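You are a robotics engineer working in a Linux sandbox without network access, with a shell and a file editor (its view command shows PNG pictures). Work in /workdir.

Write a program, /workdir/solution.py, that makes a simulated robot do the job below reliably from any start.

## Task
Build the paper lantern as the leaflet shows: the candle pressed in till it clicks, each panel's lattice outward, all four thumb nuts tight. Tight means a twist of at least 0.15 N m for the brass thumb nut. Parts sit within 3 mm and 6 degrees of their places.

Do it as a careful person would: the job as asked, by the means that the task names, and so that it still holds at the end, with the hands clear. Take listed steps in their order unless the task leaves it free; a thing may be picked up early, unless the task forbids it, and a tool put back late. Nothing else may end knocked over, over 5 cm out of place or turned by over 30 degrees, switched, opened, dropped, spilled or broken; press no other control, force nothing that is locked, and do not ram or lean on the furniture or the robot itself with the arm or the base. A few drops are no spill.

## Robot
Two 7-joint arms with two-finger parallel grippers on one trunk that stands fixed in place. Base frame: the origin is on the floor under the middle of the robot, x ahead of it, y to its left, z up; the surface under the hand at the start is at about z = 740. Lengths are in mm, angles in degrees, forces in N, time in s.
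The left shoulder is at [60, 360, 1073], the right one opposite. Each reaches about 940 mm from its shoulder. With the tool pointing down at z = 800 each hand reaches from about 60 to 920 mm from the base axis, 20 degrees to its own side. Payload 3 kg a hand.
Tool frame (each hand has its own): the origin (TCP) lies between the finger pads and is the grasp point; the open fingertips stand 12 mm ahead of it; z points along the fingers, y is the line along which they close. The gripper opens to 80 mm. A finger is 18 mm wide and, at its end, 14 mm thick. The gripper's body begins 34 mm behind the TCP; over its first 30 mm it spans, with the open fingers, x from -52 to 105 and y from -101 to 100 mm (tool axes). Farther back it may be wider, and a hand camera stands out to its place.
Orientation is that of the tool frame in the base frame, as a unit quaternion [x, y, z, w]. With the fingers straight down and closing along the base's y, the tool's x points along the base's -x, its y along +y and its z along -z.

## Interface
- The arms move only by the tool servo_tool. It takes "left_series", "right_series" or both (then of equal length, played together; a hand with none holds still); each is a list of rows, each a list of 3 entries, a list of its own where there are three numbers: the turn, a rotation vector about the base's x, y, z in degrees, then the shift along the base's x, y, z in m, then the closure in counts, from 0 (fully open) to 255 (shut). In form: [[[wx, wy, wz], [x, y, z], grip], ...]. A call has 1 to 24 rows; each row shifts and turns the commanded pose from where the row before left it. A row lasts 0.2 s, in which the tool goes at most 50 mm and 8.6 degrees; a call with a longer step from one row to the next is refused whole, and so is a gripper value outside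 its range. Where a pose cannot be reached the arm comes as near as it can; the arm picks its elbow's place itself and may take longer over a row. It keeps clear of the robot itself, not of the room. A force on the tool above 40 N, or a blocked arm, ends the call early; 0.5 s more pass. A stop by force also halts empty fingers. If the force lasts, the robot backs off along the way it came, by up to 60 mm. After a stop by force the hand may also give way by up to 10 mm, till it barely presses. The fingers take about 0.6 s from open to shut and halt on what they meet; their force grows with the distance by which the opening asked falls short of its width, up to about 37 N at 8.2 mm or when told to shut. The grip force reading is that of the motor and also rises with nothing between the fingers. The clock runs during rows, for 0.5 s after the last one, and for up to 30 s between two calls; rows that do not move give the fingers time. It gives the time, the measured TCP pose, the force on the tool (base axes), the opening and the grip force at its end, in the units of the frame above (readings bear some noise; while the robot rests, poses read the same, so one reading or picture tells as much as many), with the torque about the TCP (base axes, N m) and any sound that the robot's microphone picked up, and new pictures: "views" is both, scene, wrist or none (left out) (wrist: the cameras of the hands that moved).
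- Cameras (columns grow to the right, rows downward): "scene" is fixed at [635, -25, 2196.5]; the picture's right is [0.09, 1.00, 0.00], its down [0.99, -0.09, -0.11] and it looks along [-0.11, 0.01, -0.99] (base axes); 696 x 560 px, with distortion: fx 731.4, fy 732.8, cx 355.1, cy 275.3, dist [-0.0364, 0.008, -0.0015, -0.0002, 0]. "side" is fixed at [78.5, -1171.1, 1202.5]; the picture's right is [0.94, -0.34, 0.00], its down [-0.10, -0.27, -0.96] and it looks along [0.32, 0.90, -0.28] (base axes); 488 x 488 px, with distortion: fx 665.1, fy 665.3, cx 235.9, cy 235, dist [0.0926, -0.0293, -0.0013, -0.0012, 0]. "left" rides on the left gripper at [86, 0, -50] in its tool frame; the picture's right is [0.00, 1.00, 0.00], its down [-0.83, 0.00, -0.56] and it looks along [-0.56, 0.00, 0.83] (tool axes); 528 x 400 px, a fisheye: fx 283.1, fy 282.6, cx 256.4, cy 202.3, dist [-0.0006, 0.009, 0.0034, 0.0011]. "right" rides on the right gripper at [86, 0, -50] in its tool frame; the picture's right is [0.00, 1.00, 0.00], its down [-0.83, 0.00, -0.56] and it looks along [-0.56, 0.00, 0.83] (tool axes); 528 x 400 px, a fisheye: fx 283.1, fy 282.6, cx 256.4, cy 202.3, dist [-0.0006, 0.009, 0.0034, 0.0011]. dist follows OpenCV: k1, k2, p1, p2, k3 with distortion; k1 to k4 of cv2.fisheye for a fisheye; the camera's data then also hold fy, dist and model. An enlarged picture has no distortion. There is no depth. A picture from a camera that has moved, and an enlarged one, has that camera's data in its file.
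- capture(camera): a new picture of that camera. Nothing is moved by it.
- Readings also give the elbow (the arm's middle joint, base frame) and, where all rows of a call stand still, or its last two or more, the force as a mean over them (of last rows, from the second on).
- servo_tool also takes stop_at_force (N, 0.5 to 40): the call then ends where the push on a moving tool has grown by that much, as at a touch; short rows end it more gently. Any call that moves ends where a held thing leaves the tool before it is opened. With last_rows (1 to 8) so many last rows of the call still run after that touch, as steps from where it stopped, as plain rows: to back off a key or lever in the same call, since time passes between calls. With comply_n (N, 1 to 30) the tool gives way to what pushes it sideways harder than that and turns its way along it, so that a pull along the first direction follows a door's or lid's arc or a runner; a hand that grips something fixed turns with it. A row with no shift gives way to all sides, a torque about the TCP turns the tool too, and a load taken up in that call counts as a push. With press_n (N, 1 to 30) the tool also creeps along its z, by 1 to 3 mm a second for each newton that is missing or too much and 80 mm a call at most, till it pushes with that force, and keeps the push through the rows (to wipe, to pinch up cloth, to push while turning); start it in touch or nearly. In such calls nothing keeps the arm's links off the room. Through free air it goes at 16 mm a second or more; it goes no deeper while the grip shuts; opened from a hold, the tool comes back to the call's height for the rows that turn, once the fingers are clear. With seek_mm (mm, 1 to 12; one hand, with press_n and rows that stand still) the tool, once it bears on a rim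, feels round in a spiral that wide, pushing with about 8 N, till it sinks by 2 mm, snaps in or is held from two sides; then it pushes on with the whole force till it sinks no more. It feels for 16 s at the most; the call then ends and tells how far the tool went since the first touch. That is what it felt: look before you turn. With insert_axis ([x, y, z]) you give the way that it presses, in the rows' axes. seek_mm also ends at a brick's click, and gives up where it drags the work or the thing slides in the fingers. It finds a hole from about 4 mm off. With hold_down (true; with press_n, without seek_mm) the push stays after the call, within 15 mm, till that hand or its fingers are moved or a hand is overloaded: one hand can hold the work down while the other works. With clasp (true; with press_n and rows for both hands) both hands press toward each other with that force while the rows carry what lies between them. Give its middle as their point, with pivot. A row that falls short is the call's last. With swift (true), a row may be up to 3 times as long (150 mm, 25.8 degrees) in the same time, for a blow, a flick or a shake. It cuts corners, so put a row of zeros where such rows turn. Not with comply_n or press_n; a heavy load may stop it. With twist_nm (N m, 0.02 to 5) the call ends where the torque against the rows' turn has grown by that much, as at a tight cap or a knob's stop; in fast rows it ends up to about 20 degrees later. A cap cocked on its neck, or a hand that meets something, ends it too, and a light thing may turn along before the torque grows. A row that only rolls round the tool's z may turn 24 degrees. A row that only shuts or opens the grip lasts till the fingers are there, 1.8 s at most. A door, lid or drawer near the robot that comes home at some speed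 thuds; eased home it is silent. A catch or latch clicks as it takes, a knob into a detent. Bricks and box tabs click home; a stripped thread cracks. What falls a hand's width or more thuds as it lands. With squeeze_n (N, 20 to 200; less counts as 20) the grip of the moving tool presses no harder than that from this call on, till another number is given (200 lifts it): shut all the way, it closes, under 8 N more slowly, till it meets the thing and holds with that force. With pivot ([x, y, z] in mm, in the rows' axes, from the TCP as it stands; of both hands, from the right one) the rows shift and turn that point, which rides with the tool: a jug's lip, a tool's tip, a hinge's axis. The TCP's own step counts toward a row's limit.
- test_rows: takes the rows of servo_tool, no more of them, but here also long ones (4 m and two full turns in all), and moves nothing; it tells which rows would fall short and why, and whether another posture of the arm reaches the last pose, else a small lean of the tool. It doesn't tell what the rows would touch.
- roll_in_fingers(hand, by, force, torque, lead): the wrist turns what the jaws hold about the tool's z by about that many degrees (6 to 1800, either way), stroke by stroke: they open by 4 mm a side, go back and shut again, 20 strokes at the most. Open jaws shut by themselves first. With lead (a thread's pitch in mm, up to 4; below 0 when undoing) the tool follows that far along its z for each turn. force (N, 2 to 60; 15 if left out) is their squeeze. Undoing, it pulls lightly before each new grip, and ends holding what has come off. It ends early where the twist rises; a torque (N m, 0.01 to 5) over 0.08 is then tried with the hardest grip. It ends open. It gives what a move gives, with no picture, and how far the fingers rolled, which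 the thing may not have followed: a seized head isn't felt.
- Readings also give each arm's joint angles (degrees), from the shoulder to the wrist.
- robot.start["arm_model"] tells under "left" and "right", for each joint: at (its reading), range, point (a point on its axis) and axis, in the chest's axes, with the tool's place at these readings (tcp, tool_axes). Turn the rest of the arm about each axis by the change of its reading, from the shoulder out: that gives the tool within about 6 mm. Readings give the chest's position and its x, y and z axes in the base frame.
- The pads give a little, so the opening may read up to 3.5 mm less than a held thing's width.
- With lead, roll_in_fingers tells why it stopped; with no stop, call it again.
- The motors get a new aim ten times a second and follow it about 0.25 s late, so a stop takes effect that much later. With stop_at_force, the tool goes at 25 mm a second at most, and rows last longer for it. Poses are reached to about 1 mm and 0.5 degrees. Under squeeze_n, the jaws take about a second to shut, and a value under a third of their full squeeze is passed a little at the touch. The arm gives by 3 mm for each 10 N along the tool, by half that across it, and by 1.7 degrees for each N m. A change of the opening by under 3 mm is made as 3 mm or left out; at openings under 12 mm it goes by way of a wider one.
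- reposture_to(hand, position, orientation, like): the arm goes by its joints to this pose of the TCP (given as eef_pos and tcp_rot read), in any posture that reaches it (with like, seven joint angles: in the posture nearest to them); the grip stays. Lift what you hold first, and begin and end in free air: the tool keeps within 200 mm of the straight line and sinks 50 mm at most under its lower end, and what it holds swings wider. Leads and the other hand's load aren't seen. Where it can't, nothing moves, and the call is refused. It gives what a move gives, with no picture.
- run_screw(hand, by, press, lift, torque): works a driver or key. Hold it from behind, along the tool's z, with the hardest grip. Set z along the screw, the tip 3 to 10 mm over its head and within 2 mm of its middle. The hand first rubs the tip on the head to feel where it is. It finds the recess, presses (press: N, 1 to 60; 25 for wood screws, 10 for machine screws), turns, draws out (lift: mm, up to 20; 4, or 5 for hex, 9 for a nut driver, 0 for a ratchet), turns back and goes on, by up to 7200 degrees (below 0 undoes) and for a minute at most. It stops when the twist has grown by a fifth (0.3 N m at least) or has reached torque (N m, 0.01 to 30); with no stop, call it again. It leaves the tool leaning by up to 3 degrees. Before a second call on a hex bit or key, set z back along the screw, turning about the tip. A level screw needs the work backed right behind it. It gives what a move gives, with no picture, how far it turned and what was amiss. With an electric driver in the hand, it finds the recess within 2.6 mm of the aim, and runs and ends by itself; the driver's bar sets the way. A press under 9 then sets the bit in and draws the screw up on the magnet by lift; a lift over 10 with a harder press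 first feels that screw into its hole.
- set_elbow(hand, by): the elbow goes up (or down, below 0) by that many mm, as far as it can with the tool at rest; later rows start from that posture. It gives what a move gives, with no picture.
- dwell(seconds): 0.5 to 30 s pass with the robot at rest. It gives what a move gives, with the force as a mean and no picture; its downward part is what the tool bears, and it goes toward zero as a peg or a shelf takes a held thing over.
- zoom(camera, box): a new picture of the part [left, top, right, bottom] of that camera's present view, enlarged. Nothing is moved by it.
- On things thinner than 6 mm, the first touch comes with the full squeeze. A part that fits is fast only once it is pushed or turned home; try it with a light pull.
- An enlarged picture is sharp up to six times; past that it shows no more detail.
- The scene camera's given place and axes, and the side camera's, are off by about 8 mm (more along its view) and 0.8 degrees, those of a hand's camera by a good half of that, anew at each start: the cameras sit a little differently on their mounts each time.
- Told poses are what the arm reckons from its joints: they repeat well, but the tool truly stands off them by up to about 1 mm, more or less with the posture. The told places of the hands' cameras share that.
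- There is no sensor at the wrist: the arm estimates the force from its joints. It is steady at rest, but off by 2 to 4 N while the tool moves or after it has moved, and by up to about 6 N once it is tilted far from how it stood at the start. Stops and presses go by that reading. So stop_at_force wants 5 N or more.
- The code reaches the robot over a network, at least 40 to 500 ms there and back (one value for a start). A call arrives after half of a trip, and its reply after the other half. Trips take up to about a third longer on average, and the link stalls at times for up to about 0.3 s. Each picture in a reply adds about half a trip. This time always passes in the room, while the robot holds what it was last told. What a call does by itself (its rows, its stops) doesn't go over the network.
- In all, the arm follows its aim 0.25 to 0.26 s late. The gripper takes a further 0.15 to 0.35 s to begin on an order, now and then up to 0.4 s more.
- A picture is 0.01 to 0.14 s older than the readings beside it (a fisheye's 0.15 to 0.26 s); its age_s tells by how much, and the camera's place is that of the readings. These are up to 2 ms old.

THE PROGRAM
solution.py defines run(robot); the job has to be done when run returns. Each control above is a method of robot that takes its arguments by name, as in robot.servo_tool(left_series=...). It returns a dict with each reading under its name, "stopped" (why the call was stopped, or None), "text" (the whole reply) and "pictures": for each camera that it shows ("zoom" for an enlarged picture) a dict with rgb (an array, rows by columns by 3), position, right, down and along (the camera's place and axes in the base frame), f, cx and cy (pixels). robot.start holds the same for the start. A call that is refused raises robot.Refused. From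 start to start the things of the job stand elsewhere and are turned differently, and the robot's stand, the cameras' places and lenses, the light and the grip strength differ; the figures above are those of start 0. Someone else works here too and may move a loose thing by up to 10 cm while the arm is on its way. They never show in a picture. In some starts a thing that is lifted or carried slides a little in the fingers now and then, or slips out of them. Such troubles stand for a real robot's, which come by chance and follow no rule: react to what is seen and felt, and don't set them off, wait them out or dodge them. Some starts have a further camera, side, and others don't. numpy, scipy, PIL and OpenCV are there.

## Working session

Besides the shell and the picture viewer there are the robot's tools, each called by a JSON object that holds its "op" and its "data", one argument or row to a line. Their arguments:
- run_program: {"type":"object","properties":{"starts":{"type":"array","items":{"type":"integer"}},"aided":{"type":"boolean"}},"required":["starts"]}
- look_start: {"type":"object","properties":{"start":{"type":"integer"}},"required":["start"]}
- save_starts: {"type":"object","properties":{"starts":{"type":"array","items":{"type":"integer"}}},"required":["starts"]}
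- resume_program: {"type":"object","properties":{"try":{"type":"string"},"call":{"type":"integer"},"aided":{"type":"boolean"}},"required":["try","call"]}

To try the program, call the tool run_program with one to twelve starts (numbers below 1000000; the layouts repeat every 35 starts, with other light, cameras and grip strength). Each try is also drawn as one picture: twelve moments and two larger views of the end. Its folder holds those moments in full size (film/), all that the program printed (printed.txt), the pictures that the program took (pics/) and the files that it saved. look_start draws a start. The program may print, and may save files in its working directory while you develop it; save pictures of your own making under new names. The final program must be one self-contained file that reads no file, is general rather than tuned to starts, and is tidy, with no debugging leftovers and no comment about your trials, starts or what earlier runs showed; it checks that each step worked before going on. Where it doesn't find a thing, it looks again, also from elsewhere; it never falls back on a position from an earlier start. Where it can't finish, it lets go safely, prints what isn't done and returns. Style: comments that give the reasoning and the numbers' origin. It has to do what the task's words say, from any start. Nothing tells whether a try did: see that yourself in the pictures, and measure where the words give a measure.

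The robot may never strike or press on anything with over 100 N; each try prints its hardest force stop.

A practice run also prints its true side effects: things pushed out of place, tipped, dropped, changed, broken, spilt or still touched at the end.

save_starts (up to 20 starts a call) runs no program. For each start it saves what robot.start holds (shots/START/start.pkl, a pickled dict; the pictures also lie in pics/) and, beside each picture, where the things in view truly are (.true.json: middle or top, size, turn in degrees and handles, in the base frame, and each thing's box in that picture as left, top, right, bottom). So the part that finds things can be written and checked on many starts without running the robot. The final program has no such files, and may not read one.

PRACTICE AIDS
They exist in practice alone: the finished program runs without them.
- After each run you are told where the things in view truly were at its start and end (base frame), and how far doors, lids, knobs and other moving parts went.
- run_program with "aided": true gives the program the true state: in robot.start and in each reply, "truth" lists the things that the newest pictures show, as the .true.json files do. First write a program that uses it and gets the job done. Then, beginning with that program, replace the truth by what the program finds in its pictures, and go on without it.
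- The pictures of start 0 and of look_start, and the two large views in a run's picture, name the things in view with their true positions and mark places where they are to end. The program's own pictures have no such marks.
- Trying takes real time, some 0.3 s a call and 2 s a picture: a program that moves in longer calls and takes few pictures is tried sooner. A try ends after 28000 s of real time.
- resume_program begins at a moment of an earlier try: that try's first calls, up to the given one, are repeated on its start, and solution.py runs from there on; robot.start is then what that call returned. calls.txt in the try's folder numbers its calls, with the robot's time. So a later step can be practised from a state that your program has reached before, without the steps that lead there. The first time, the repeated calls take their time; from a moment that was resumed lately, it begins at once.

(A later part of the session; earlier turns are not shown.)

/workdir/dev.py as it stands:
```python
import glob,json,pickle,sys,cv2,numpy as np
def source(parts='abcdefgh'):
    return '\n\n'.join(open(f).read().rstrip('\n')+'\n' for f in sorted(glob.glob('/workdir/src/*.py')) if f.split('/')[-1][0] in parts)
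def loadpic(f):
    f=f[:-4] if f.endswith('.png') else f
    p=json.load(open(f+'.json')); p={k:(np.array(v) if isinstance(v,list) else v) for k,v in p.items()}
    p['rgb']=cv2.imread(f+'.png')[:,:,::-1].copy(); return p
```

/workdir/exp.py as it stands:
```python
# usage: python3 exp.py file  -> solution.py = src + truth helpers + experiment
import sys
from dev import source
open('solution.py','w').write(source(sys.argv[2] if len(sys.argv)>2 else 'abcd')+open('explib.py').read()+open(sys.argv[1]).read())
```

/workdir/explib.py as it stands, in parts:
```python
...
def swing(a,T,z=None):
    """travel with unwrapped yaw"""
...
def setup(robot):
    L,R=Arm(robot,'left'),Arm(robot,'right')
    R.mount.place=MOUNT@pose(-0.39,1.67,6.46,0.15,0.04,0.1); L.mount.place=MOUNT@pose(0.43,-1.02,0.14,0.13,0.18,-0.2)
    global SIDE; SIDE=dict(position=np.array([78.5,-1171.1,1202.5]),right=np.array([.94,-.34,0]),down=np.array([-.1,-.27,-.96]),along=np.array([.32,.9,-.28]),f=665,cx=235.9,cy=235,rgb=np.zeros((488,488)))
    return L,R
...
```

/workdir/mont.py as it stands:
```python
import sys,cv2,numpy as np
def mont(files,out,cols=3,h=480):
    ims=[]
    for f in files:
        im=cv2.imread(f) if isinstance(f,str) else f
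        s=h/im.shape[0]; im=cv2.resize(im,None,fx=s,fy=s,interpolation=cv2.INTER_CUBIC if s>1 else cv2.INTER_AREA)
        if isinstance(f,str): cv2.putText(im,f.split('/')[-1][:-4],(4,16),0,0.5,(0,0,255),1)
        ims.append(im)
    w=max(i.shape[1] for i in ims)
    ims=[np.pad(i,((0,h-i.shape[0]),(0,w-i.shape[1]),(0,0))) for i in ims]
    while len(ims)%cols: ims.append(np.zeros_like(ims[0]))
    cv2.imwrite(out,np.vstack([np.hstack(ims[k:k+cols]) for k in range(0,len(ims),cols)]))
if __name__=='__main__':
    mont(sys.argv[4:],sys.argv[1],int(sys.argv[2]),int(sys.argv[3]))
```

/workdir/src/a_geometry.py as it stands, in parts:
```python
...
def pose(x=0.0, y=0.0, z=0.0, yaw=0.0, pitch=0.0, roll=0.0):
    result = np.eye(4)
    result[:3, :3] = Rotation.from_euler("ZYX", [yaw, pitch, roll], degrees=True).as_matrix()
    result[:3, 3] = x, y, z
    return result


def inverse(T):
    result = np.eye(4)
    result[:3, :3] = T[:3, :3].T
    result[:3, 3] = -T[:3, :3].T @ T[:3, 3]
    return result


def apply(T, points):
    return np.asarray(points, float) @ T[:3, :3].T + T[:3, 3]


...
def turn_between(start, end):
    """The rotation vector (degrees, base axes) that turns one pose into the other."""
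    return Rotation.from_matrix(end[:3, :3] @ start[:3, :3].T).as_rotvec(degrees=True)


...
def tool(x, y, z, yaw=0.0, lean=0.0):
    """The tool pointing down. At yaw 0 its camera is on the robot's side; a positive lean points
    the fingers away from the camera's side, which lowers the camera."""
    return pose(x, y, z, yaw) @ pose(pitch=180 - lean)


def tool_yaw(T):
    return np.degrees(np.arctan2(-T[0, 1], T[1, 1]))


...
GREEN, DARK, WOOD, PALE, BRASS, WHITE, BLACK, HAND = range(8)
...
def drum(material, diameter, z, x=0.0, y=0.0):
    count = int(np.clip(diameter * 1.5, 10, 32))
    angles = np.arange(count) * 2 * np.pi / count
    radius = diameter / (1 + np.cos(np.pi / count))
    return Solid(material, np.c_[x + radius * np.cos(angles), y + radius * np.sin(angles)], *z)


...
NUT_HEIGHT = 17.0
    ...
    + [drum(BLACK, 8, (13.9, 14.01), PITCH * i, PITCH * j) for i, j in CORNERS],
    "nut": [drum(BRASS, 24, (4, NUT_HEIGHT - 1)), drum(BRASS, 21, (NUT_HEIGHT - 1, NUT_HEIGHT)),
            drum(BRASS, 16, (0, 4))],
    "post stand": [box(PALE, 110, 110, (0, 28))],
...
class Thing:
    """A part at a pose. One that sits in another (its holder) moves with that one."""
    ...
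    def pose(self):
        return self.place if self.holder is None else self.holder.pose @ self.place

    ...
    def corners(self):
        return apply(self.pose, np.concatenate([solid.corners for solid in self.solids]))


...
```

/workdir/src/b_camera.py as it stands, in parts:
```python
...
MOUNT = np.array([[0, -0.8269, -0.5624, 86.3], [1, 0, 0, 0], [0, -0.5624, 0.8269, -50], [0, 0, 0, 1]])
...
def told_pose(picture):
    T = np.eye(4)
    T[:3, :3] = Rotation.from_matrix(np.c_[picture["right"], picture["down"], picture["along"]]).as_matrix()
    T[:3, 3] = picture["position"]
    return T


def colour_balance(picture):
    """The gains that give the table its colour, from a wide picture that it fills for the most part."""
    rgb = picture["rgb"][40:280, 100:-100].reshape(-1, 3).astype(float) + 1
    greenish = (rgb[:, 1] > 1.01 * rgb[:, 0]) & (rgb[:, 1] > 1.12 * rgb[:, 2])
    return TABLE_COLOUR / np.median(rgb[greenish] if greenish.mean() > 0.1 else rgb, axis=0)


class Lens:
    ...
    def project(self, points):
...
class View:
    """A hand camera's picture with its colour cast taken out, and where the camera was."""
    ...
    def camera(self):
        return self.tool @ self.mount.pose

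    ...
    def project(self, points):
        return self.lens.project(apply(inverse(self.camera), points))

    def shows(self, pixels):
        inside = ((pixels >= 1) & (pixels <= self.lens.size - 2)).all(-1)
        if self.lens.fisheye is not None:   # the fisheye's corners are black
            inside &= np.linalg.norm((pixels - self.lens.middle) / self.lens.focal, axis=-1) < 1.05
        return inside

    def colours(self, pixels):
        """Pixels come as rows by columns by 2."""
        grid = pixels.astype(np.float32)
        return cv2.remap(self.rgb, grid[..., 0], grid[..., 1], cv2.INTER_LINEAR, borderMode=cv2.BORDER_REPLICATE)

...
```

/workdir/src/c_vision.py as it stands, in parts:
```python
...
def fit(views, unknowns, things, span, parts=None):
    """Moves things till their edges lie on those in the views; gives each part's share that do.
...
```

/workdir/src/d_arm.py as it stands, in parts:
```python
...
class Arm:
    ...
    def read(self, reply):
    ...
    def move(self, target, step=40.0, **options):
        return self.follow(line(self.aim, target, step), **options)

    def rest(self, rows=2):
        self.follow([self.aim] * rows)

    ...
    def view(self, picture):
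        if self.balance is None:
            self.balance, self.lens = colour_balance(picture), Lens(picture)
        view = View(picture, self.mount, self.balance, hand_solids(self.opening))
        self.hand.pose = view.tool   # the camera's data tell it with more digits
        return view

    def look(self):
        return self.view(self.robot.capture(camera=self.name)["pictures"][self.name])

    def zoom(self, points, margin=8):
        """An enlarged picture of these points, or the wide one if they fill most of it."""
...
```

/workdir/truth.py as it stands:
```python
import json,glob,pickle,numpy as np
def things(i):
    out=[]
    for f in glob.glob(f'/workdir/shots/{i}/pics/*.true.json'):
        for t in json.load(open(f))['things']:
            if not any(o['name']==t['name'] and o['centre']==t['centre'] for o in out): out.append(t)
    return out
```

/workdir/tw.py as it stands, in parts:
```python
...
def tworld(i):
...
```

{"op": "resume_program", "data": {
  "try": "018_start0",
  "call": 124
}}

```text
start 0: the program ran to its end; ended at 475 s after 41 calls; force stops 0; side effects: none; picture: runs/019_start0/film.png
truly, at the start (base frame, mm): lantern base middle [503.0, -68.0, 760.0], turned 88.0 degrees; lantern post middle [644.0, -164.0, 835.0], turned 16.0 degrees; paper panel middle [642.0, 225.0, 812.0], turned -100.0 degrees; lantern post middle [660.0, -221.0, 835.0], turned -74.0 degrees; paper panel middle [686.0, 217.0, 812.0], turned -100.0 degrees; lantern post middle [718.0, -205.0, 835.0], turned 106.0 degrees; paper panel middle [721.0, 211.0, 812.0], turned -100.0 degrees; lantern post middle [701.0, -147.0, 835.0], turned -164.0 degrees; paper panel middle [764.0, 204.0, 812.0], turned -100.0 degrees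; lantern top frame middle [440.0, 354.0, 747.0], turned -92.0 degrees; candle middle [461.0, -413.0, 758.0], turned -143.0 degrees; brass thumb nut middle [752.0, 6.0, 748.0], turned -92.0 degrees; brass thumb nut middle [545.0, -182.0, 748.0], turned -176.0 degrees; brass thumb nut middle [671.0, -336.0, 748.0], turned -168.0 degrees; brass thumb nut middle [697.0, -45.0, 748.0], turned 90.0 degrees; panel stand middle [703.0, 214.0, 753.0], turned -100.0 degrees
truly, at the end (base frame, mm): lantern base middle [503.0, -68.0, 760.0], turned 88.0 degrees; lantern post middle [441.0, -126.0, 837.0], turned -5.0 degrees; paper panel middle [642.0, 225.0, 812.0], turned -100.0 degrees; lantern post middle [446.0, -5.0, 837.0], turned -92.0 degrees; paper panel middle [686.0, 217.0, 812.0], turned -100.0 degrees; lantern post middle [561.0, -130.0, 837.0], turned 88.0 degrees; paper panel middle [721.0, 211.0, 812.0], turned -100.0 degrees; lantern post middle [565.0, -10.0, 837.0], turned 178.0 degrees; paper panel middle [764.0, 204.0, 812.0], turned -100.0 degrees; lantern top frame middle [503.0, -67.0, 907.0], turned -92.0 degrees; candle middle [503.0, -68.0, 800.0], turned 176.0 degrees; brass thumb nut middle [752.0, 6.0, 748.0], turned -92.0 degrees; brass thumb nut middle [545.0, -182.0, 748.0], turned -176.0 degrees; brass thumb nut middle [441.0, -126.0, 922.0], turned 175.0 degrees; brass thumb nut middle [697.0, -45.0, 748.0], turned 90.0 degrees; post stand middle [681.0, -184.0, 754.0], turned -74.0 degrees
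guard 208.6 [ 438.9 -125.1  936.8] aim [ 438.9 -125.1  936.8] F [-1.1 -0.7  1.4] T [ 0.1  -0.06  0.17] o 22.6  the force on the tool changed by as much as was asked; the commanded pose now lies on the row's line, as far along as the tool got {}

roll 260.1 [ 440.1 -125.4  937. ] aim [ 438.9 -125.1  936.8] F [-2.5  1.9 -0.6] T [-0.15 -0.3   0.01] o 35.8  {}
['stopped', 'text', 'time_s', 'chest position', 'chest axes', 'fingers rolled', 'strokes', 'pictures']

roll 311.1 [ 439.8 -126.4  936. ] aim [ 438.9 -125.1  936.8] F [-2.5  2.   0.3] T [-0.09 -0.24  0.22] o 35.8  {}
['stopped', 'text', 'time_s', 'chest position', 'chest axes', 'fingers rolled', 'strokes', 'pictures']

roll 362.6 [ 439.1 -127.4  935.2] aim [ 438.9 -125.1  936.8] F [-0.1  2.   0.3] T [-0.42 -0.02  0.07] o 35.8  {}
['stopped', 'text', 'time_s', 'chest position', 'chest axes', 'fingers rolled', 'strokes', 'pictures']

roll 426.5 [ 439.6 -127.   935.9] aim [ 438.9 -125.1  936.8] F [-1.5  0.8 -0.6] T [-0.07 -0.15  0.09] o 36.6  the torque asked for {}
['stopped', 'text', 'time_s', 'chest position', 'chest axes', 'fingers rolled', 'strokes', 'pictures']
```

```bash
cd /workdir && python3 mont.py view/a.png 5 300 runs/019_start0/n?.png; cat > t1.py <<'E'
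from tw import *
from mont import mont
import glob
M=Thing('camera',MOUNT@pose(0.43,-1.02,0.14,0.13,0.18,-0.2),solids=[])
fs=sorted(glob.glob('runs/019_start0/pics/*zoom.png'))[-8:]
a=np.linspace(0,6.28,100); out=[]
for k,f in enumerate(fs):
    p=loadpic(f); v=View(p,M,np.ones(3),[]); im=p['rgb'][:,:,::-1].copy(); x,y=((697,-45),(752,6))[k%2]
    print(p['position'],p['f'])
    for r,z,c in ((12,4,(0,255,255)),(10.5,17,(255,0,0))):
        for u in v.project(np.c_[x+r*np.cos(a),y+r*np.sin(a),740+z+0*a]): cv2.circle(im,tuple(u.astype(int)),1,c,-1)
    cv2.imwrite(f'view/t{k}.png',im); out.append(f'view/t{k}.png')
mont(sorted(glob.glob('runs/019_start0/n?.png'))+out,'view/a.png',5,330)
E
python3 t1.py
```

```text
[ 623.    -2.4 1011.1] 1877.4
[ 623.    -2.3 1011.1] 1838.8
[ 740.5   29.6 1010.8] 1886.5
[ 740.5   29.6 1010.8] 1456.3
[ 654.1 -119.6 1010.2] 1883.5
[ 654.1 -119.6 1010.2] 1969.7
[ 778.5  -74.5 1010.7] 1889.6
[ 778.5  -74.5 1010.7] 1589.8
```

View /workdir/view/a.png

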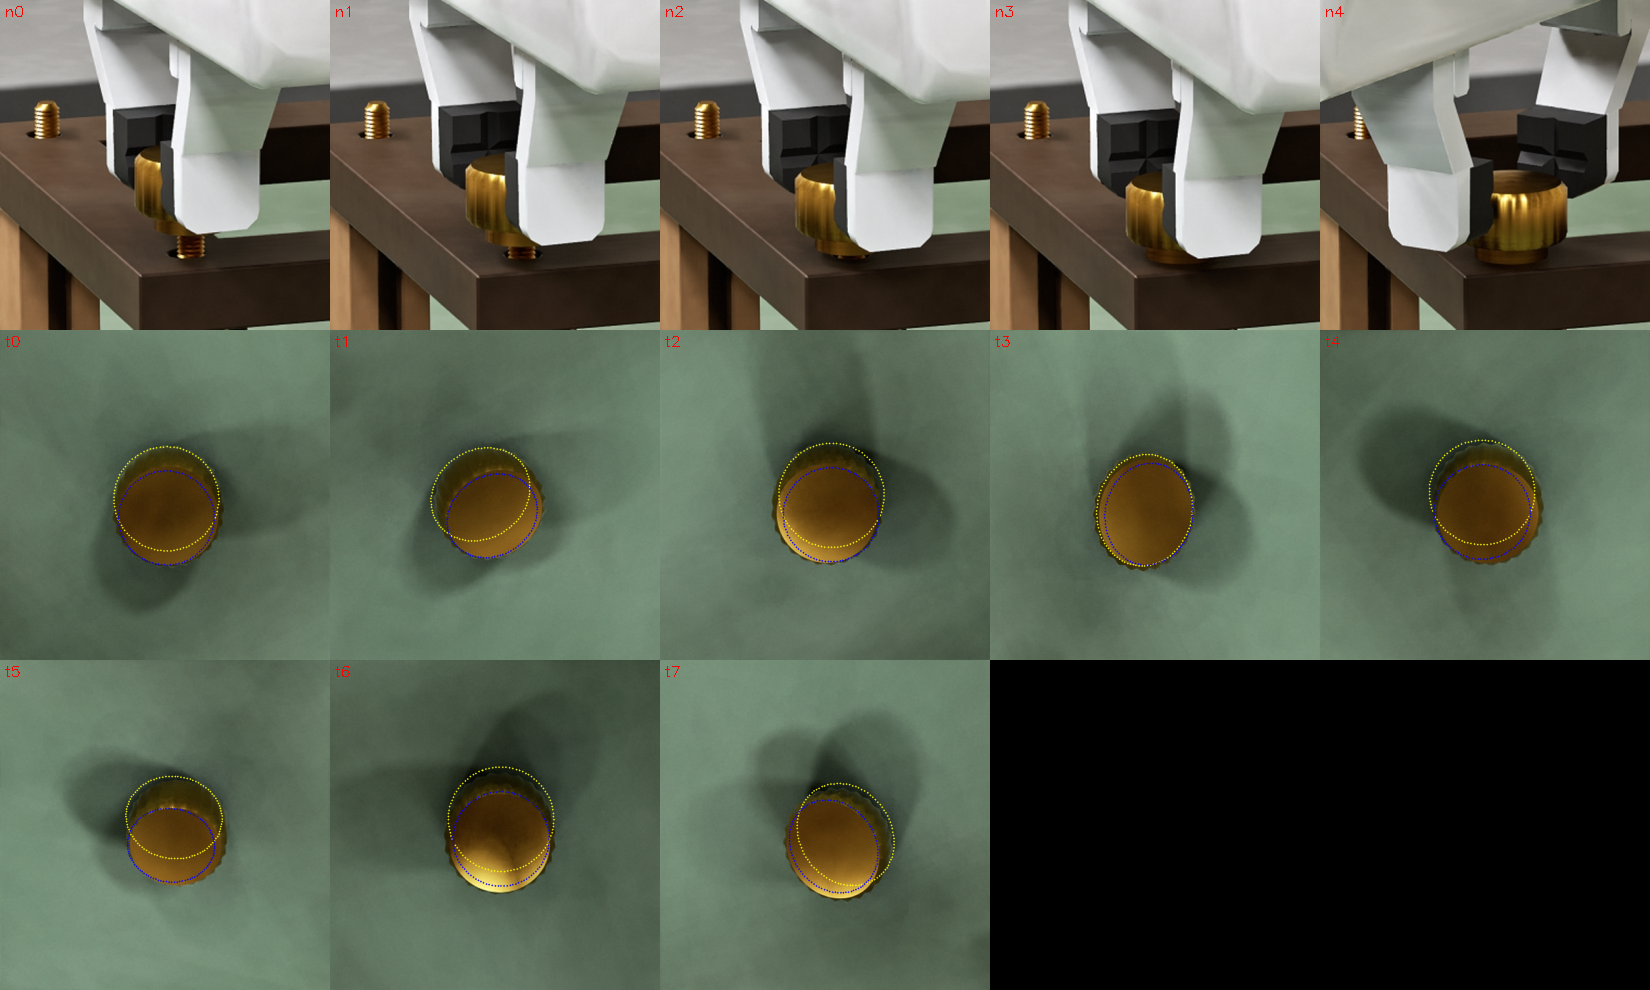

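```bash
cd /workdir && cat runs/018_start0/pics/143_zoom.json; echo; cat runs/018_start0/pics/149_zoom.json; echo;  sed -n 108,124p runs/018_start0/calls.txt; cat > t1.py <<'E'
from tw import *
np.set_printoptions(precision=2,suppress=True)
for f in ('143_zoom','149_zoom','151_zoom','141_right'):
    p=loadpic('runs/018_start0/pics/'+f); T=told_pose(p)@inverse(MOUNT); print(T[:3,3],turn_between(tool(0,0,0),T),p['rgb'].shape)
E
python3 t1.py; cat runs/019_start0/printed.txt | head -0
```

```text
{"position": [583.1, -336.0, 879.1], "right": [-0.008, 1.0, 0.0042], "down": [0.8259, 0.0042, 0.5639], "along": [0.5638, 0.008, -0.8259], "f": 1865.3, "cx": 276.5, "cy": 296.4, "age_s": 0.171}
{"position": [580.2, -335.7, 885.5], "right": [-0.0081, 1.0, 0.0042], "down": [0.8258, 0.0043, 0.5639], "along": [0.5639, 0.0081, -0.8258], "f": 1250.9, "cx": 263.2, "cy": -287.3, "age_s": 0.173}
108 175.0 s servo_tool
109 176.2 s servo_tool
110 181.3 s servo_tool
111 182.3 s servo_tool
112 182.6 s capture
113 187.4 s servo_tool
114 187.7 s zoom
115 191.8 s servo_tool
116 193.6 s servo_tool
117 195.0 s servo_tool
118 196.2 s servo_tool
119 196.4 s zoom
120 200.8 s servo_tool
121 201.1 s zoom
122 201.7 s zoom
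123 203.5 s servo_tool
124 203.9 s zoom
[ 669.49 -335.1   829.25] [ 0.24 -0.1   0.46] (528, 528, 3)
[ 666.59 -334.79  835.66] [ 0.24 -0.11  0.46] (528, 528, 3)
[ 440.15 -124.7   949.81] [0.14 0.06 0.31] (528, 528, 3)
[ 399.48 -559.24 1120.97] [ 0.19  0.02 -0.34] (400, 528, 3)
```

```bash
cd /workdir && python3 - <<'E'
s=open('src/a_geometry.py').read()
s=s.replace('''    "nut": [drum(BRASS, 24, (4, NUT_HEIGHT - 1)), drum(BRASS, 21, (NUT_HEIGHT - 1, NUT_HEIGHT)),
            drum(BRASS, 16, (0, 4))],''','''    "nut": [drum(BRASS, 24.2, (5, NUT_HEIGHT - 1.5)), drum(BRASS, 22, (4, NUT_HEIGHT)), drum(BRASS, 16, (0, 4))],''')
open('src/a_geometry.py','w').write(s)
E
cat > t1.py <<'E'
from tw import *
np.set_printoptions(precision=2,suppress=True)
MR=Thing('camera',MOUNT@pose(-0.39,1.67,6.46,0.15,0.04,0.1),solids=[])
ML=Thing('camera',MOUNT@pose(0.43,-1.02,0.14,0.13,0.18,-0.2),solids=[])
bal={'r':colour_balance(loadpic('runs/018_start0/pics/141_right')),'l':colour_balance(loadpic('shots/0/pics/000_left'))}
fs=sorted(glob.glob('runs/011_start0/pics/*zoom.png'))
L=[(f,'r') for f in fs[:6]]+[(f,'l') for f in fs[6:]]+[(f,'r') for f in sorted(glob.glob('runs/014_start0/pics/*zoom.png'))]+[('runs/018_start0/pics/143_zoom','r')]+[(f,'l') for f in sorted(glob.glob('runs/019_start0/pics/*zoom.png'))[-8:]]
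for f,h in L:
    p=loadpic(f)
    if p['position'][1]<-1000: continue
    v=View(p,MR if h=='r' else ML,bal[h],[])
    for n in [t for t in tworld(0) if t.kind=='nut']:
        if v.shows(v.project(n.corners())).all():
            a=n.pose[:3,3].copy(); s=fit([v],[(n,[3,3,0,0,0,0])],[],5); d=a-v.camera[:3,3]
            print(f[5:],h,a[:2],d.round(),s,(n.pose[:3,3]-a)[:2])
E
python3 t1.py
```

```text
011_start0/pics/010_zoom.png r [ 545. -182.] [  87. -182. -275.] [1.] [-1.1  -0.25]
011_start0/pics/017_zoom.png r [ 545. -182.] [ -25. -160. -275.] [0.98] [-0.87  0.11]
011_start0/pics/019_zoom.png r [ 545. -182.] [ -25. -160. -456.] [0.86] [-1.96  0.96]
011_start0/pics/028_zoom.png l [ 545. -182.] [ 105. -176. -460.] [0.85] [-0.96  1.05]
011_start0/pics/030_zoom.png l [ 545. -182.] [ 106. -176. -279.] [1.] [-0.76  0.76]
011_start0/pics/030_zoom.png l [697. -45.] [ 258.  -39. -279.] [0.96] [-0.64  1.02]
011_start0/pics/033_zoom.png l [ 545. -182.] [ 104.  -53. -280.] [0.9] [-0.96  0.82]
011_start0/pics/037_zoom.png l [ 545. -182.] [ -17. -178. -281.] [1.] [-0.62  0.55]
011_start0/pics/040_zoom.png l [ 545. -182.] [ -19.  -55. -280.] [0.95] [-0.64  0.56]
011_start0/pics/042_zoom.png l [ 545. -182.] [ -19.  -55. -460.] [1.] [-0.64  0.72]
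014_start0/pics/053_zoom.png r [752.   6.] [ 392.  127. -224.] [0.45] [1.19 0.11]
014_start0/pics/053_zoom.png r [ 545. -182.] [ 185.  -61. -224.] [1.] [-1.65  0.61]
014_start0/pics/053_zoom.png r [697. -45.] [ 337.   76. -224.] [0.] [0. 0.]
014_start0/pics/059_zoom.png r [ 545. -182.] [ 186.  -61. -256.] [0.98] [-1.84  0.53]
014_start0/pics/069_zoom.png r [752.   6.] [ 388.    8. -225.] [0.] [0. 0.]
014_start0/pics/069_zoom.png r [697. -45.] [ 333.  -43. -225.] [0.06] [-0.51 -2.22]
014_start0/pics/086_zoom.png r [752.   6.] [ 267.   12. -225.] [0.18] [-0.64  4.83]
014_start0/pics/086_zoom.png r [697. -45.] [ 212.  -39. -225.] [0.5] [-0.02  0.26]
014_start0/pics/092_zoom.png r [752.   6.] [ 267.   12. -256.] [0.88] [0.98 0.08]
014_start0/pics/092_zoom.png r [697. -45.] [ 212.  -39. -256.] [0.61] [0.27 0.52]
014_start0/pics/102_zoom.png r [752.   6.] [ 273.  134. -225.] [0.95] [1.36 0.92]
014_start0/pics/102_zoom.png r [ 545. -182.] [  66.  -54. -225.] [1.] [-1.51  1.33]
014_start0/pics/102_zoom.png r [697. -45.] [ 218.   83. -225.] [0.95] [0.24 0.68]
014_start0/pics/112_zoom.png r [ 545. -182.] [ 126. -114. -357.] [0.79] [-1.9   1.42]
014_start0/pics/112_zoom.png r [697. -45.] [ 278.   23. -357.] [0.93] [-0.74  0.13]
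018_start0/pics/143_zoom r [ 671. -336.] [  83.    0. -135.] [0.86] [-4.36  0.14]
019_start0/pics/183_zoom.png l [697. -45.] [  74.  -43. -270.] [1.] [-0.39  0.64]
019_start0/pics/184_zoom.png l [752.   6.] [ 129.    8. -270.] [1.] [-0.46  0.64]
019_start0/pics/189_zoom.png l [697. -45.] [ -44.  -75. -270.] [0.98] [-0.71  0.95]
019_start0/pics/190_zoom.png l [752.   6.] [  11.  -24. -270.] [1.] [-0.6   0.62]
019_start0/pics/195_zoom.png l [697. -45.] [  44.   75. -270.] [1.] [-0.88  0.82]
019_start0/pics/196_zoom.png l [752.   6.] [  99.  126. -270.] [0.98] [-0.71  0.85]
019_start0/pics/202_zoom.png l [697. -45.] [ -82.   30. -270.] [0.93] [-0.61  0.6 ]
019_start0/pics/203_zoom.png l [752.   6.] [ -27.   81. -270.] [1.] [-0.54  0.56]
```

```bash
cd /workdir && cat > e9.py <<'E'
def run(robot):
    L,R=setup(robot); a=R; a.closure=115
    a.balance=None
    n=Thing('nut',pose(671,-336,740)); a.balance=np.array([1.,1,1]); 
    r=robot.capture(camera='right'); a.balance=None; v=a.view(r['pictures']['right']); print([t['centre'] for t in r['truth'] if 'nut' in t['name']])
    def m(v,tag):
        n.pose=pose(671,-336,740); print(tag,fit([v],[(n,[3,3,0,0,0,0])],[],5),n.pose[:3,3],v.tool[:3,3],v.lens.middle,v.lens.focal)
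    m(v,'wide')
    for mg in (14,14,40,80): m(a.zoom(n.corners(),mg),mg)
    for d in ((0,0,30),(20,0,0),(0,30,0),(-40,0,-30)):
        a.move(pose(*d)@a.aim); a.rest(); m(a.zoom(n.corners(),14),d); m(a.look(),'wide')
E
python3 exp.py e9.py && python3 -c "import solution"
```

```text
(no output)
```

{"op": "resume_program", "data": {
  "try": "018_start0",
  "call": 113,
  "aided": true
}}

```text
start 0: the program ran to its end; ended at 202 s after 21 calls; force stops 0; side effects: none; picture: runs/020_start0/film.png
truly, at the start (base frame, mm): lantern base middle [503.0, -68.0, 760.0], turned 88.0 degrees; lantern post middle [644.0, -164.0, 835.0], turned 16.0 degrees; paper panel middle [642.0, 225.0, 812.0], turned -100.0 degrees; lantern post middle [660.0, -221.0, 835.0], turned -74.0 degrees; paper panel middle [686.0, 217.0, 812.0], turned -100.0 degrees; lantern post middle [718.0, -205.0, 835.0], turned 106.0 degrees; paper panel middle [721.0, 211.0, 812.0], turned -100.0 degrees; lantern post middle [701.0, -147.0, 835.0], turned -164.0 degrees; paper panel middle [764.0, 204.0, 812.0], turned -100.0 degrees; lantern top frame middle [440.0, 354.0, 747.0], turned -92.0 degrees; candle middle [461.0, -413.0, 758.0], turned -143.0 degrees; brass thumb nut middle [752.0, 6.0, 748.0], turned -92.0 degrees; brass thumb nut middle [545.0, -182.0, 748.0], turned -176.0 degrees; brass thumb nut middle [671.0, -336.0, 748.0], turned -168.0 degrees; brass thumb nut middle [697.0, -45.0, 748.0], turned 90.0 degrees; panel stand middle [703.0, 214.0, 753.0], turned -100.0 degrees
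truly, at the end (base frame, mm): lantern base middle [503.0, -68.0, 760.0], turned 88.0 degrees; lantern post middle [441.0, -125.0, 837.0], turned -2.0 degrees; paper panel middle [642.0, 225.0, 812.0], turned -100.0 degrees; lantern post middle [446.0, -5.0, 837.0], turned -92.0 degrees; paper panel middle [686.0, 217.0, 812.0], turned -100.0 degrees; lantern post middle [561.0, -130.0, 837.0], turned 87.0 degrees; paper panel middle [721.0, 211.0, 812.0], turned -100.0 degrees; lantern post middle [565.0, -10.0, 837.0], turned 178.0 degrees; paper panel middle [764.0, 204.0, 812.0], turned -100.0 degrees; lantern top frame middle [503.0, -68.0, 907.0], turned -92.0 degrees; candle middle [503.0, -68.0, 800.0], turned 176.0 degrees; brass thumb nut middle [752.0, 6.0, 748.0], turned -92.0 degrees; brass thumb nut middle [545.0, -182.0, 748.0], turned -176.0 degrees; brass thumb nut middle [671.0, -336.0, 748.0], turned -168.0 degrees; brass thumb nut middle [697.0, -45.0, 748.0], turned 90.0 degrees; post stand middle [681.0, -184.0, 754.0], turned -74.0 degrees
[[752.0, 6.0, 748.0], [545.0, -182.0, 748.0], [671.0, -336.0, 748.0], [697.0, -45.0, 748.0]]
wide [0.91] [ 667.43 -335.78  740.  ] [ 669.79 -335.09  829.26] [256.4 202.3] [283.1 282.6]
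14 [0.82] [ 666.8  -335.87  740.  ] [ 669.79 -335.1   829.26] [273.2 327.2] [1886.5 1886.5]
14 [0.89] [ 666.84 -335.88  740.  ] [ 669.79 -335.1   829.26] [280.3 336.8] [1859.4 1859.4]
40 [0.89] [ 666.85 -335.89  740.  ] [ 669.79 -335.09  829.26] [273.8 307. ] [1104.7 1104.7]
80 [0.93] [ 666.81 -335.9   740.  ] [ 669.79 -335.09  829.26] [270.5 292.4] [642.8 642.8]
(0, 0, 30) [0.85] [ 667.86 -335.43  740.  ] [ 670.1  -334.74  859.58] [273.6 531.4] [1969.7 1969.7]
wide [0.83] [ 667.74 -335.45  740.  ] [ 670.21 -334.74  859.68] [256.4 202.3] [283.1 282.6]
(20, 0, 0) [0.83] [ 668.05 -335.47  740.  ] [ 689.8  -334.91  859.48] [266.8 726.3] [1908.2 1908.2]
wide [0.75] [ 668.27 -335.91  740.  ] [ 689.8  -334.91  859.48] [256.4 202.3] [283.1 282.6]
(0, 30, 0) [0.81] [ 668.08 -335.2   740.  ] [ 690.37 -304.64  859.52] [633.8 718.2] [1830.1 1830.1]
wide [0.7] [ 668.15 -335.91  740.  ] [ 690.37 -304.64  859.51] [256.4 202.3] [283.1 282.6]
(-40, 0, -30) [0.95] [ 667.44 -335.45  740.  ] [ 649.97 -304.56  829.41] [652.8 118.7] [1924. 1924.]
wide [0.93] [ 667.   -335.55  740.  ] [ 649.97 -304.56  829.41] [256.4 202.3] [283.1 282.6]
```

```bash
cd /workdir && cat > t1.py <<'E'
from tw import *
np.set_printoptions(precision=2,suppress=True)
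MR=Thing('camera',MOUNT@pose(-0.39,1.67,6.46,0.15,0.04,0.1),solids=[])
ML=Thing('camera',MOUNT@pose(0.43,-1.02,0.14,0.13,0.18,-0.2),solids=[])
bal={'r':colour_balance(loadpic('runs/018_start0/pics/141_right')),'l':colour_balance(loadpic('shots/0/pics/000_left'))}
out=[]
for f,M,h in (('runs/018_start0/pics/141_right',MR,'r'),(sorted(glob.glob('runs/019_start0/pics/*left.png'))[-1],ML,'l')):
    p=loadpic(f); v=View(p,M,bal[h],[])
    y,z=np.meshgrid(np.arange(-50,50,.1),np.arange(25,-25,-.1))
    P=apply(v.tool,np.stack([9+0*y,y,z],-1)); im=np.clip(v.colours(v.project(P))*1.3,0,255).astype(np.uint8)[:,:,::-1].copy()
    for k in range(0,1000,50): im[::4,k]=(0,0,255)
    for k in range(0,500,50): im[k,::4]=(0,0,255)
    out.append(im)
cv2.imwrite('view/a.png',np.vstack(out))
fs=sorted(glob.glob('runs/011_start0/pics/*zoom.png'))
for h,M,ff in (('r',MR,fs[:6]),('l',ML,fs[6:])):
    for f in ff:
        v=View(loadpic(f),M,bal[h],[]); b=Thing('base',pose(502.8,-67.5,740,87.8))
        s=fit([v],[(b,[3,3,0,0,0,2])],[],3); a=b.pose[:3,3].copy(); s=fit([v],[(b,[3,3,5,2,2,2])],[],3)
        print(h,v.tool[:3,3],round(tool_yaw(v.tool)),a,b.pose[:3,3],Rotation.from_matrix(b.pose[:3,:3]@pose(yaw=-87.8)[:3,:3]).as_rotvec(degrees=True),s)
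E
python3 t1.py
```

```text
r [ 502.19  -67.39 1149.61] 34 [502.77 -67.13 740.  ] [502.83 -67.07 740.01] [ 0.17 -0.15 -0.07] [0.98]
r [502.16 -66.99 970.31] 34 [502.78 -67.77 740.  ] [502.81 -67.75 740.01] [ 0.09 -0.06 -0.1 ] [0.99]
r [503.03 -67.43 969.93] -56 [502.78 -67.78 740.  ] [502.78 -67.82 739.84] [-0.05  0.05 -0.13] [0.99]
r [502.81 -66.65 969.92] 123 [502.82 -67.67 740.  ] [502.74 -67.52 739.85] [ 0.37  0.19 -0.12] [0.97]
r [502.67 -67.28 969.2 ] -146 [503.05 -67.88 740.  ] [502.9  -67.96 739.59] [-0.09  0.27 -0.14] [0.98]
r [ 502.28  -67.41 1150.01] -146 [501.77 -67.51 740.  ] [501.63 -67.58 739.46] [-0.05  0.22 -0.06] [0.97]
l [ 502.09  -66.67 1150.31] -44 [502.71 -67.19 740.  ] [502.66 -67.12 740.04] [0.19 0.1  0.2 ] [0.99]
l [502.   -66.63 970.13] -44 [502.61 -67.14 740.  ] [502.55 -67.07 740.07] [0.19 0.11 0.2 ] [1.]
l [502.05 -66.45 970.38] 46 [502.67 -67.31 740.  ] [502.61 -67.33 740.11] [-0.01  0.13  0.22] [0.99]
l [501.86 -66.58 970.94] -134 [502.64 -67.27 740.  ] [502.62 -67.27 739.95] [0.02 0.07 0.16] [0.98]
l [501.89 -66.63 970.53] 136 [502.54 -67.22 740.  ] [502.51 -67.19 740.02] [0.12 0.08 0.18] [0.99]
l [ 501.8   -66.44 1150.57] 136 [502.72 -67.23 740.  ] [502.69 -67.09 739.54] [ 0.21 -0.05  0.17] [0.99]
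```

View /workdir/view/a.png

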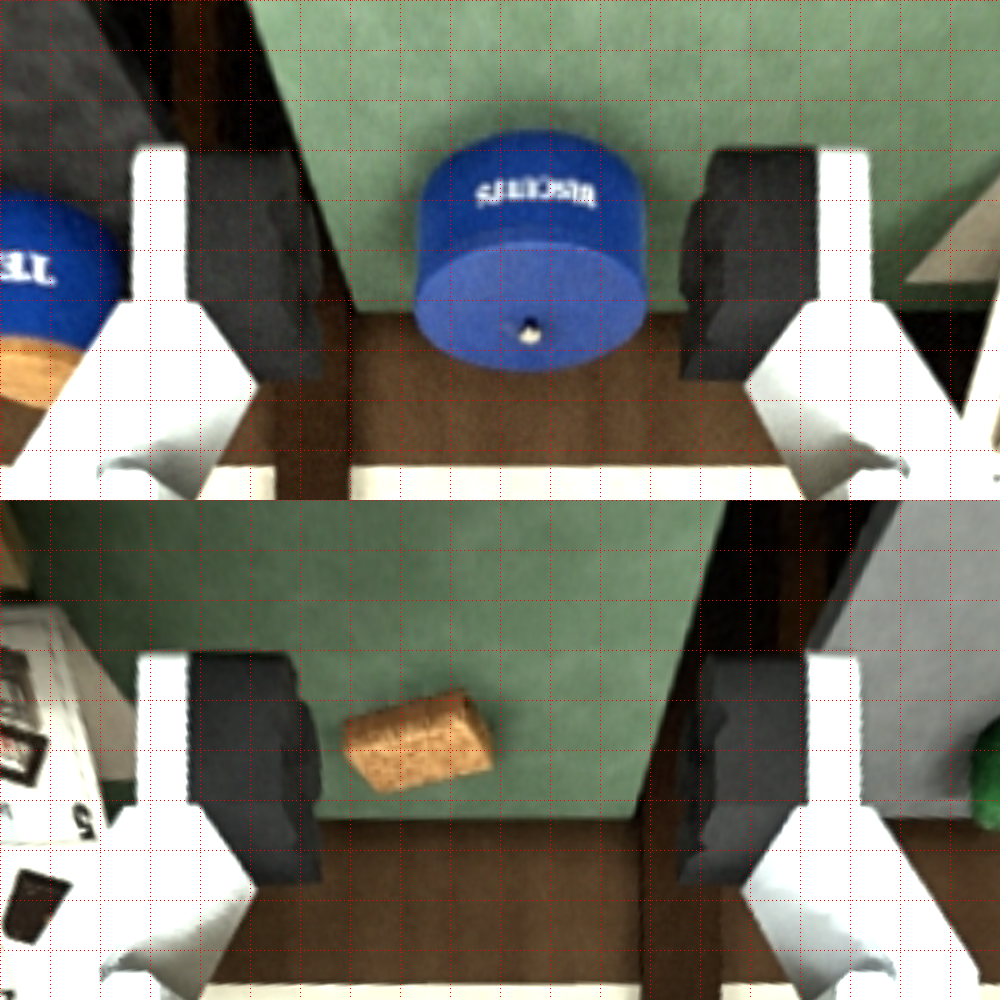

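```bash
cd /workdir && cat > e9.py <<'E'
def run(robot):
    L,R=setup(robot); a=R; a.closure=115
    n=Thing('nut',pose(671,-336,740)); a.look()
    def m(v,tag):
        n.pose=pose(670,-336,740); print(tag,fit([v],[(n,[3,3,0,0,0,0])],[],5),n.pose[:3,3]-v.tool[:3,3],v.tool[:3,3],turn_between(tool(0,0,0,tag),v.tool))
    for z in (800,960):
        for yaw in (0,-90,90,170):
            swing(a,tool(669,-336,z,yaw),960); m(a.zoom(n.corners(),14),yaw)
E
python3 exp.py e9.py && python3 -c "import solution"
```

```text
(no output)
```

{"op": "resume_program", "data": {
  "try": "018_start0",
  "call": 113
}}

```text
start 0: the program ran to its end; ended at 237 s after 20 calls; force stops 0; side effects: none; picture: runs/021_start0/film.png
truly, at the start (base frame, mm): lantern base middle [503.0, -68.0, 760.0], turned 88.0 degrees; lantern post middle [644.0, -164.0, 835.0], turned 16.0 degrees; paper panel middle [642.0, 225.0, 812.0], turned -100.0 degrees; lantern post middle [660.0, -221.0, 835.0], turned -74.0 degrees; paper panel middle [686.0, 217.0, 812.0], turned -100.0 degrees; lantern post middle [718.0, -205.0, 835.0], turned 106.0 degrees; paper panel middle [721.0, 211.0, 812.0], turned -100.0 degrees; lantern post middle [701.0, -147.0, 835.0], turned -164.0 degrees; paper panel middle [764.0, 204.0, 812.0], turned -100.0 degrees; lantern top frame middle [440.0, 354.0, 747.0], turned -92.0 degrees; candle middle [461.0, -413.0, 758.0], turned -143.0 degrees; brass thumb nut middle [752.0, 6.0, 748.0], turned -92.0 degrees; brass thumb nut middle [545.0, -182.0, 748.0], turned -176.0 degrees; brass thumb nut middle [671.0, -336.0, 748.0], turned -168.0 degrees; brass thumb nut middle [697.0, -45.0, 748.0], turned 90.0 degrees; panel stand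 middle [703.0, 214.0, 753.0], turned -100.0 degrees
truly, at the end (base frame, mm): lantern base middle [503.0, -68.0, 760.0], turned 88.0 degrees; lantern post middle [441.0, -125.0, 837.0], turned -2.0 degrees; paper panel middle [642.0, 225.0, 812.0], turned -100.0 degrees; lantern post middle [446.0, -5.0, 837.0], turned -92.0 degrees; paper panel middle [686.0, 217.0, 812.0], turned -100.0 degrees; lantern post middle [561.0, -130.0, 837.0], turned 87.0 degrees; paper panel middle [721.0, 211.0, 812.0], turned -100.0 degrees; lantern post middle [565.0, -10.0, 837.0], turned 178.0 degrees; paper panel middle [764.0, 204.0, 812.0], turned -100.0 degrees; lantern top frame middle [503.0, -68.0, 907.0], turned -92.0 degrees; candle middle [503.0, -68.0, 800.0], turned 176.0 degrees; brass thumb nut middle [752.0, 6.0, 748.0], turned -92.0 degrees; brass thumb nut middle [545.0, -182.0, 748.0], turned -176.0 degrees; brass thumb nut middle [671.0, -336.0, 748.0], turned -168.0 degrees; brass thumb nut middle [697.0, -45.0, 748.0], turned 90.0 degrees; post stand middle [681.0, -184.0, 754.0], turned -74.0 degrees
0 [0.7] [ -2.     0.07 -59.99] [ 669.32 -335.73  799.99] [-0.23  0.21 -0.02]
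-90 [0.8] [  0.42   2.32 -59.59] [ 668.93 -335.6   799.59] [ 0.01  0.26 -0.1 ]
90 [0.9] [ -0.43  -1.91 -60.38] [ 669.16 -335.45  800.38] [ 0.05 -0.07 -0.2 ]
170 [0.84] [  2.67  -0.67 -59.59] [ 668.7  -335.42  799.59] [ 0.06 -0.15 -0.23]
0 [0.88] [  -0.77    0.33 -219.81] [ 669.11 -335.71  959.81] [-0.01  0.33 -0.33]
-90 [0.88] [  -0.41    0.89 -219.52] [ 668.98 -335.5   959.52] [ 0.12  0.04 -0.26]
90 [0.95] [  -0.64    0.03 -220.6 ] [ 669.16 -335.98  960.6 ] [ 0.14 -0.3  -0.53]
170 [0.88] [   0.6     0.32 -220.31] [ 668.8  -335.65  960.31] [ 0.24 -0.24 -0.31]
```

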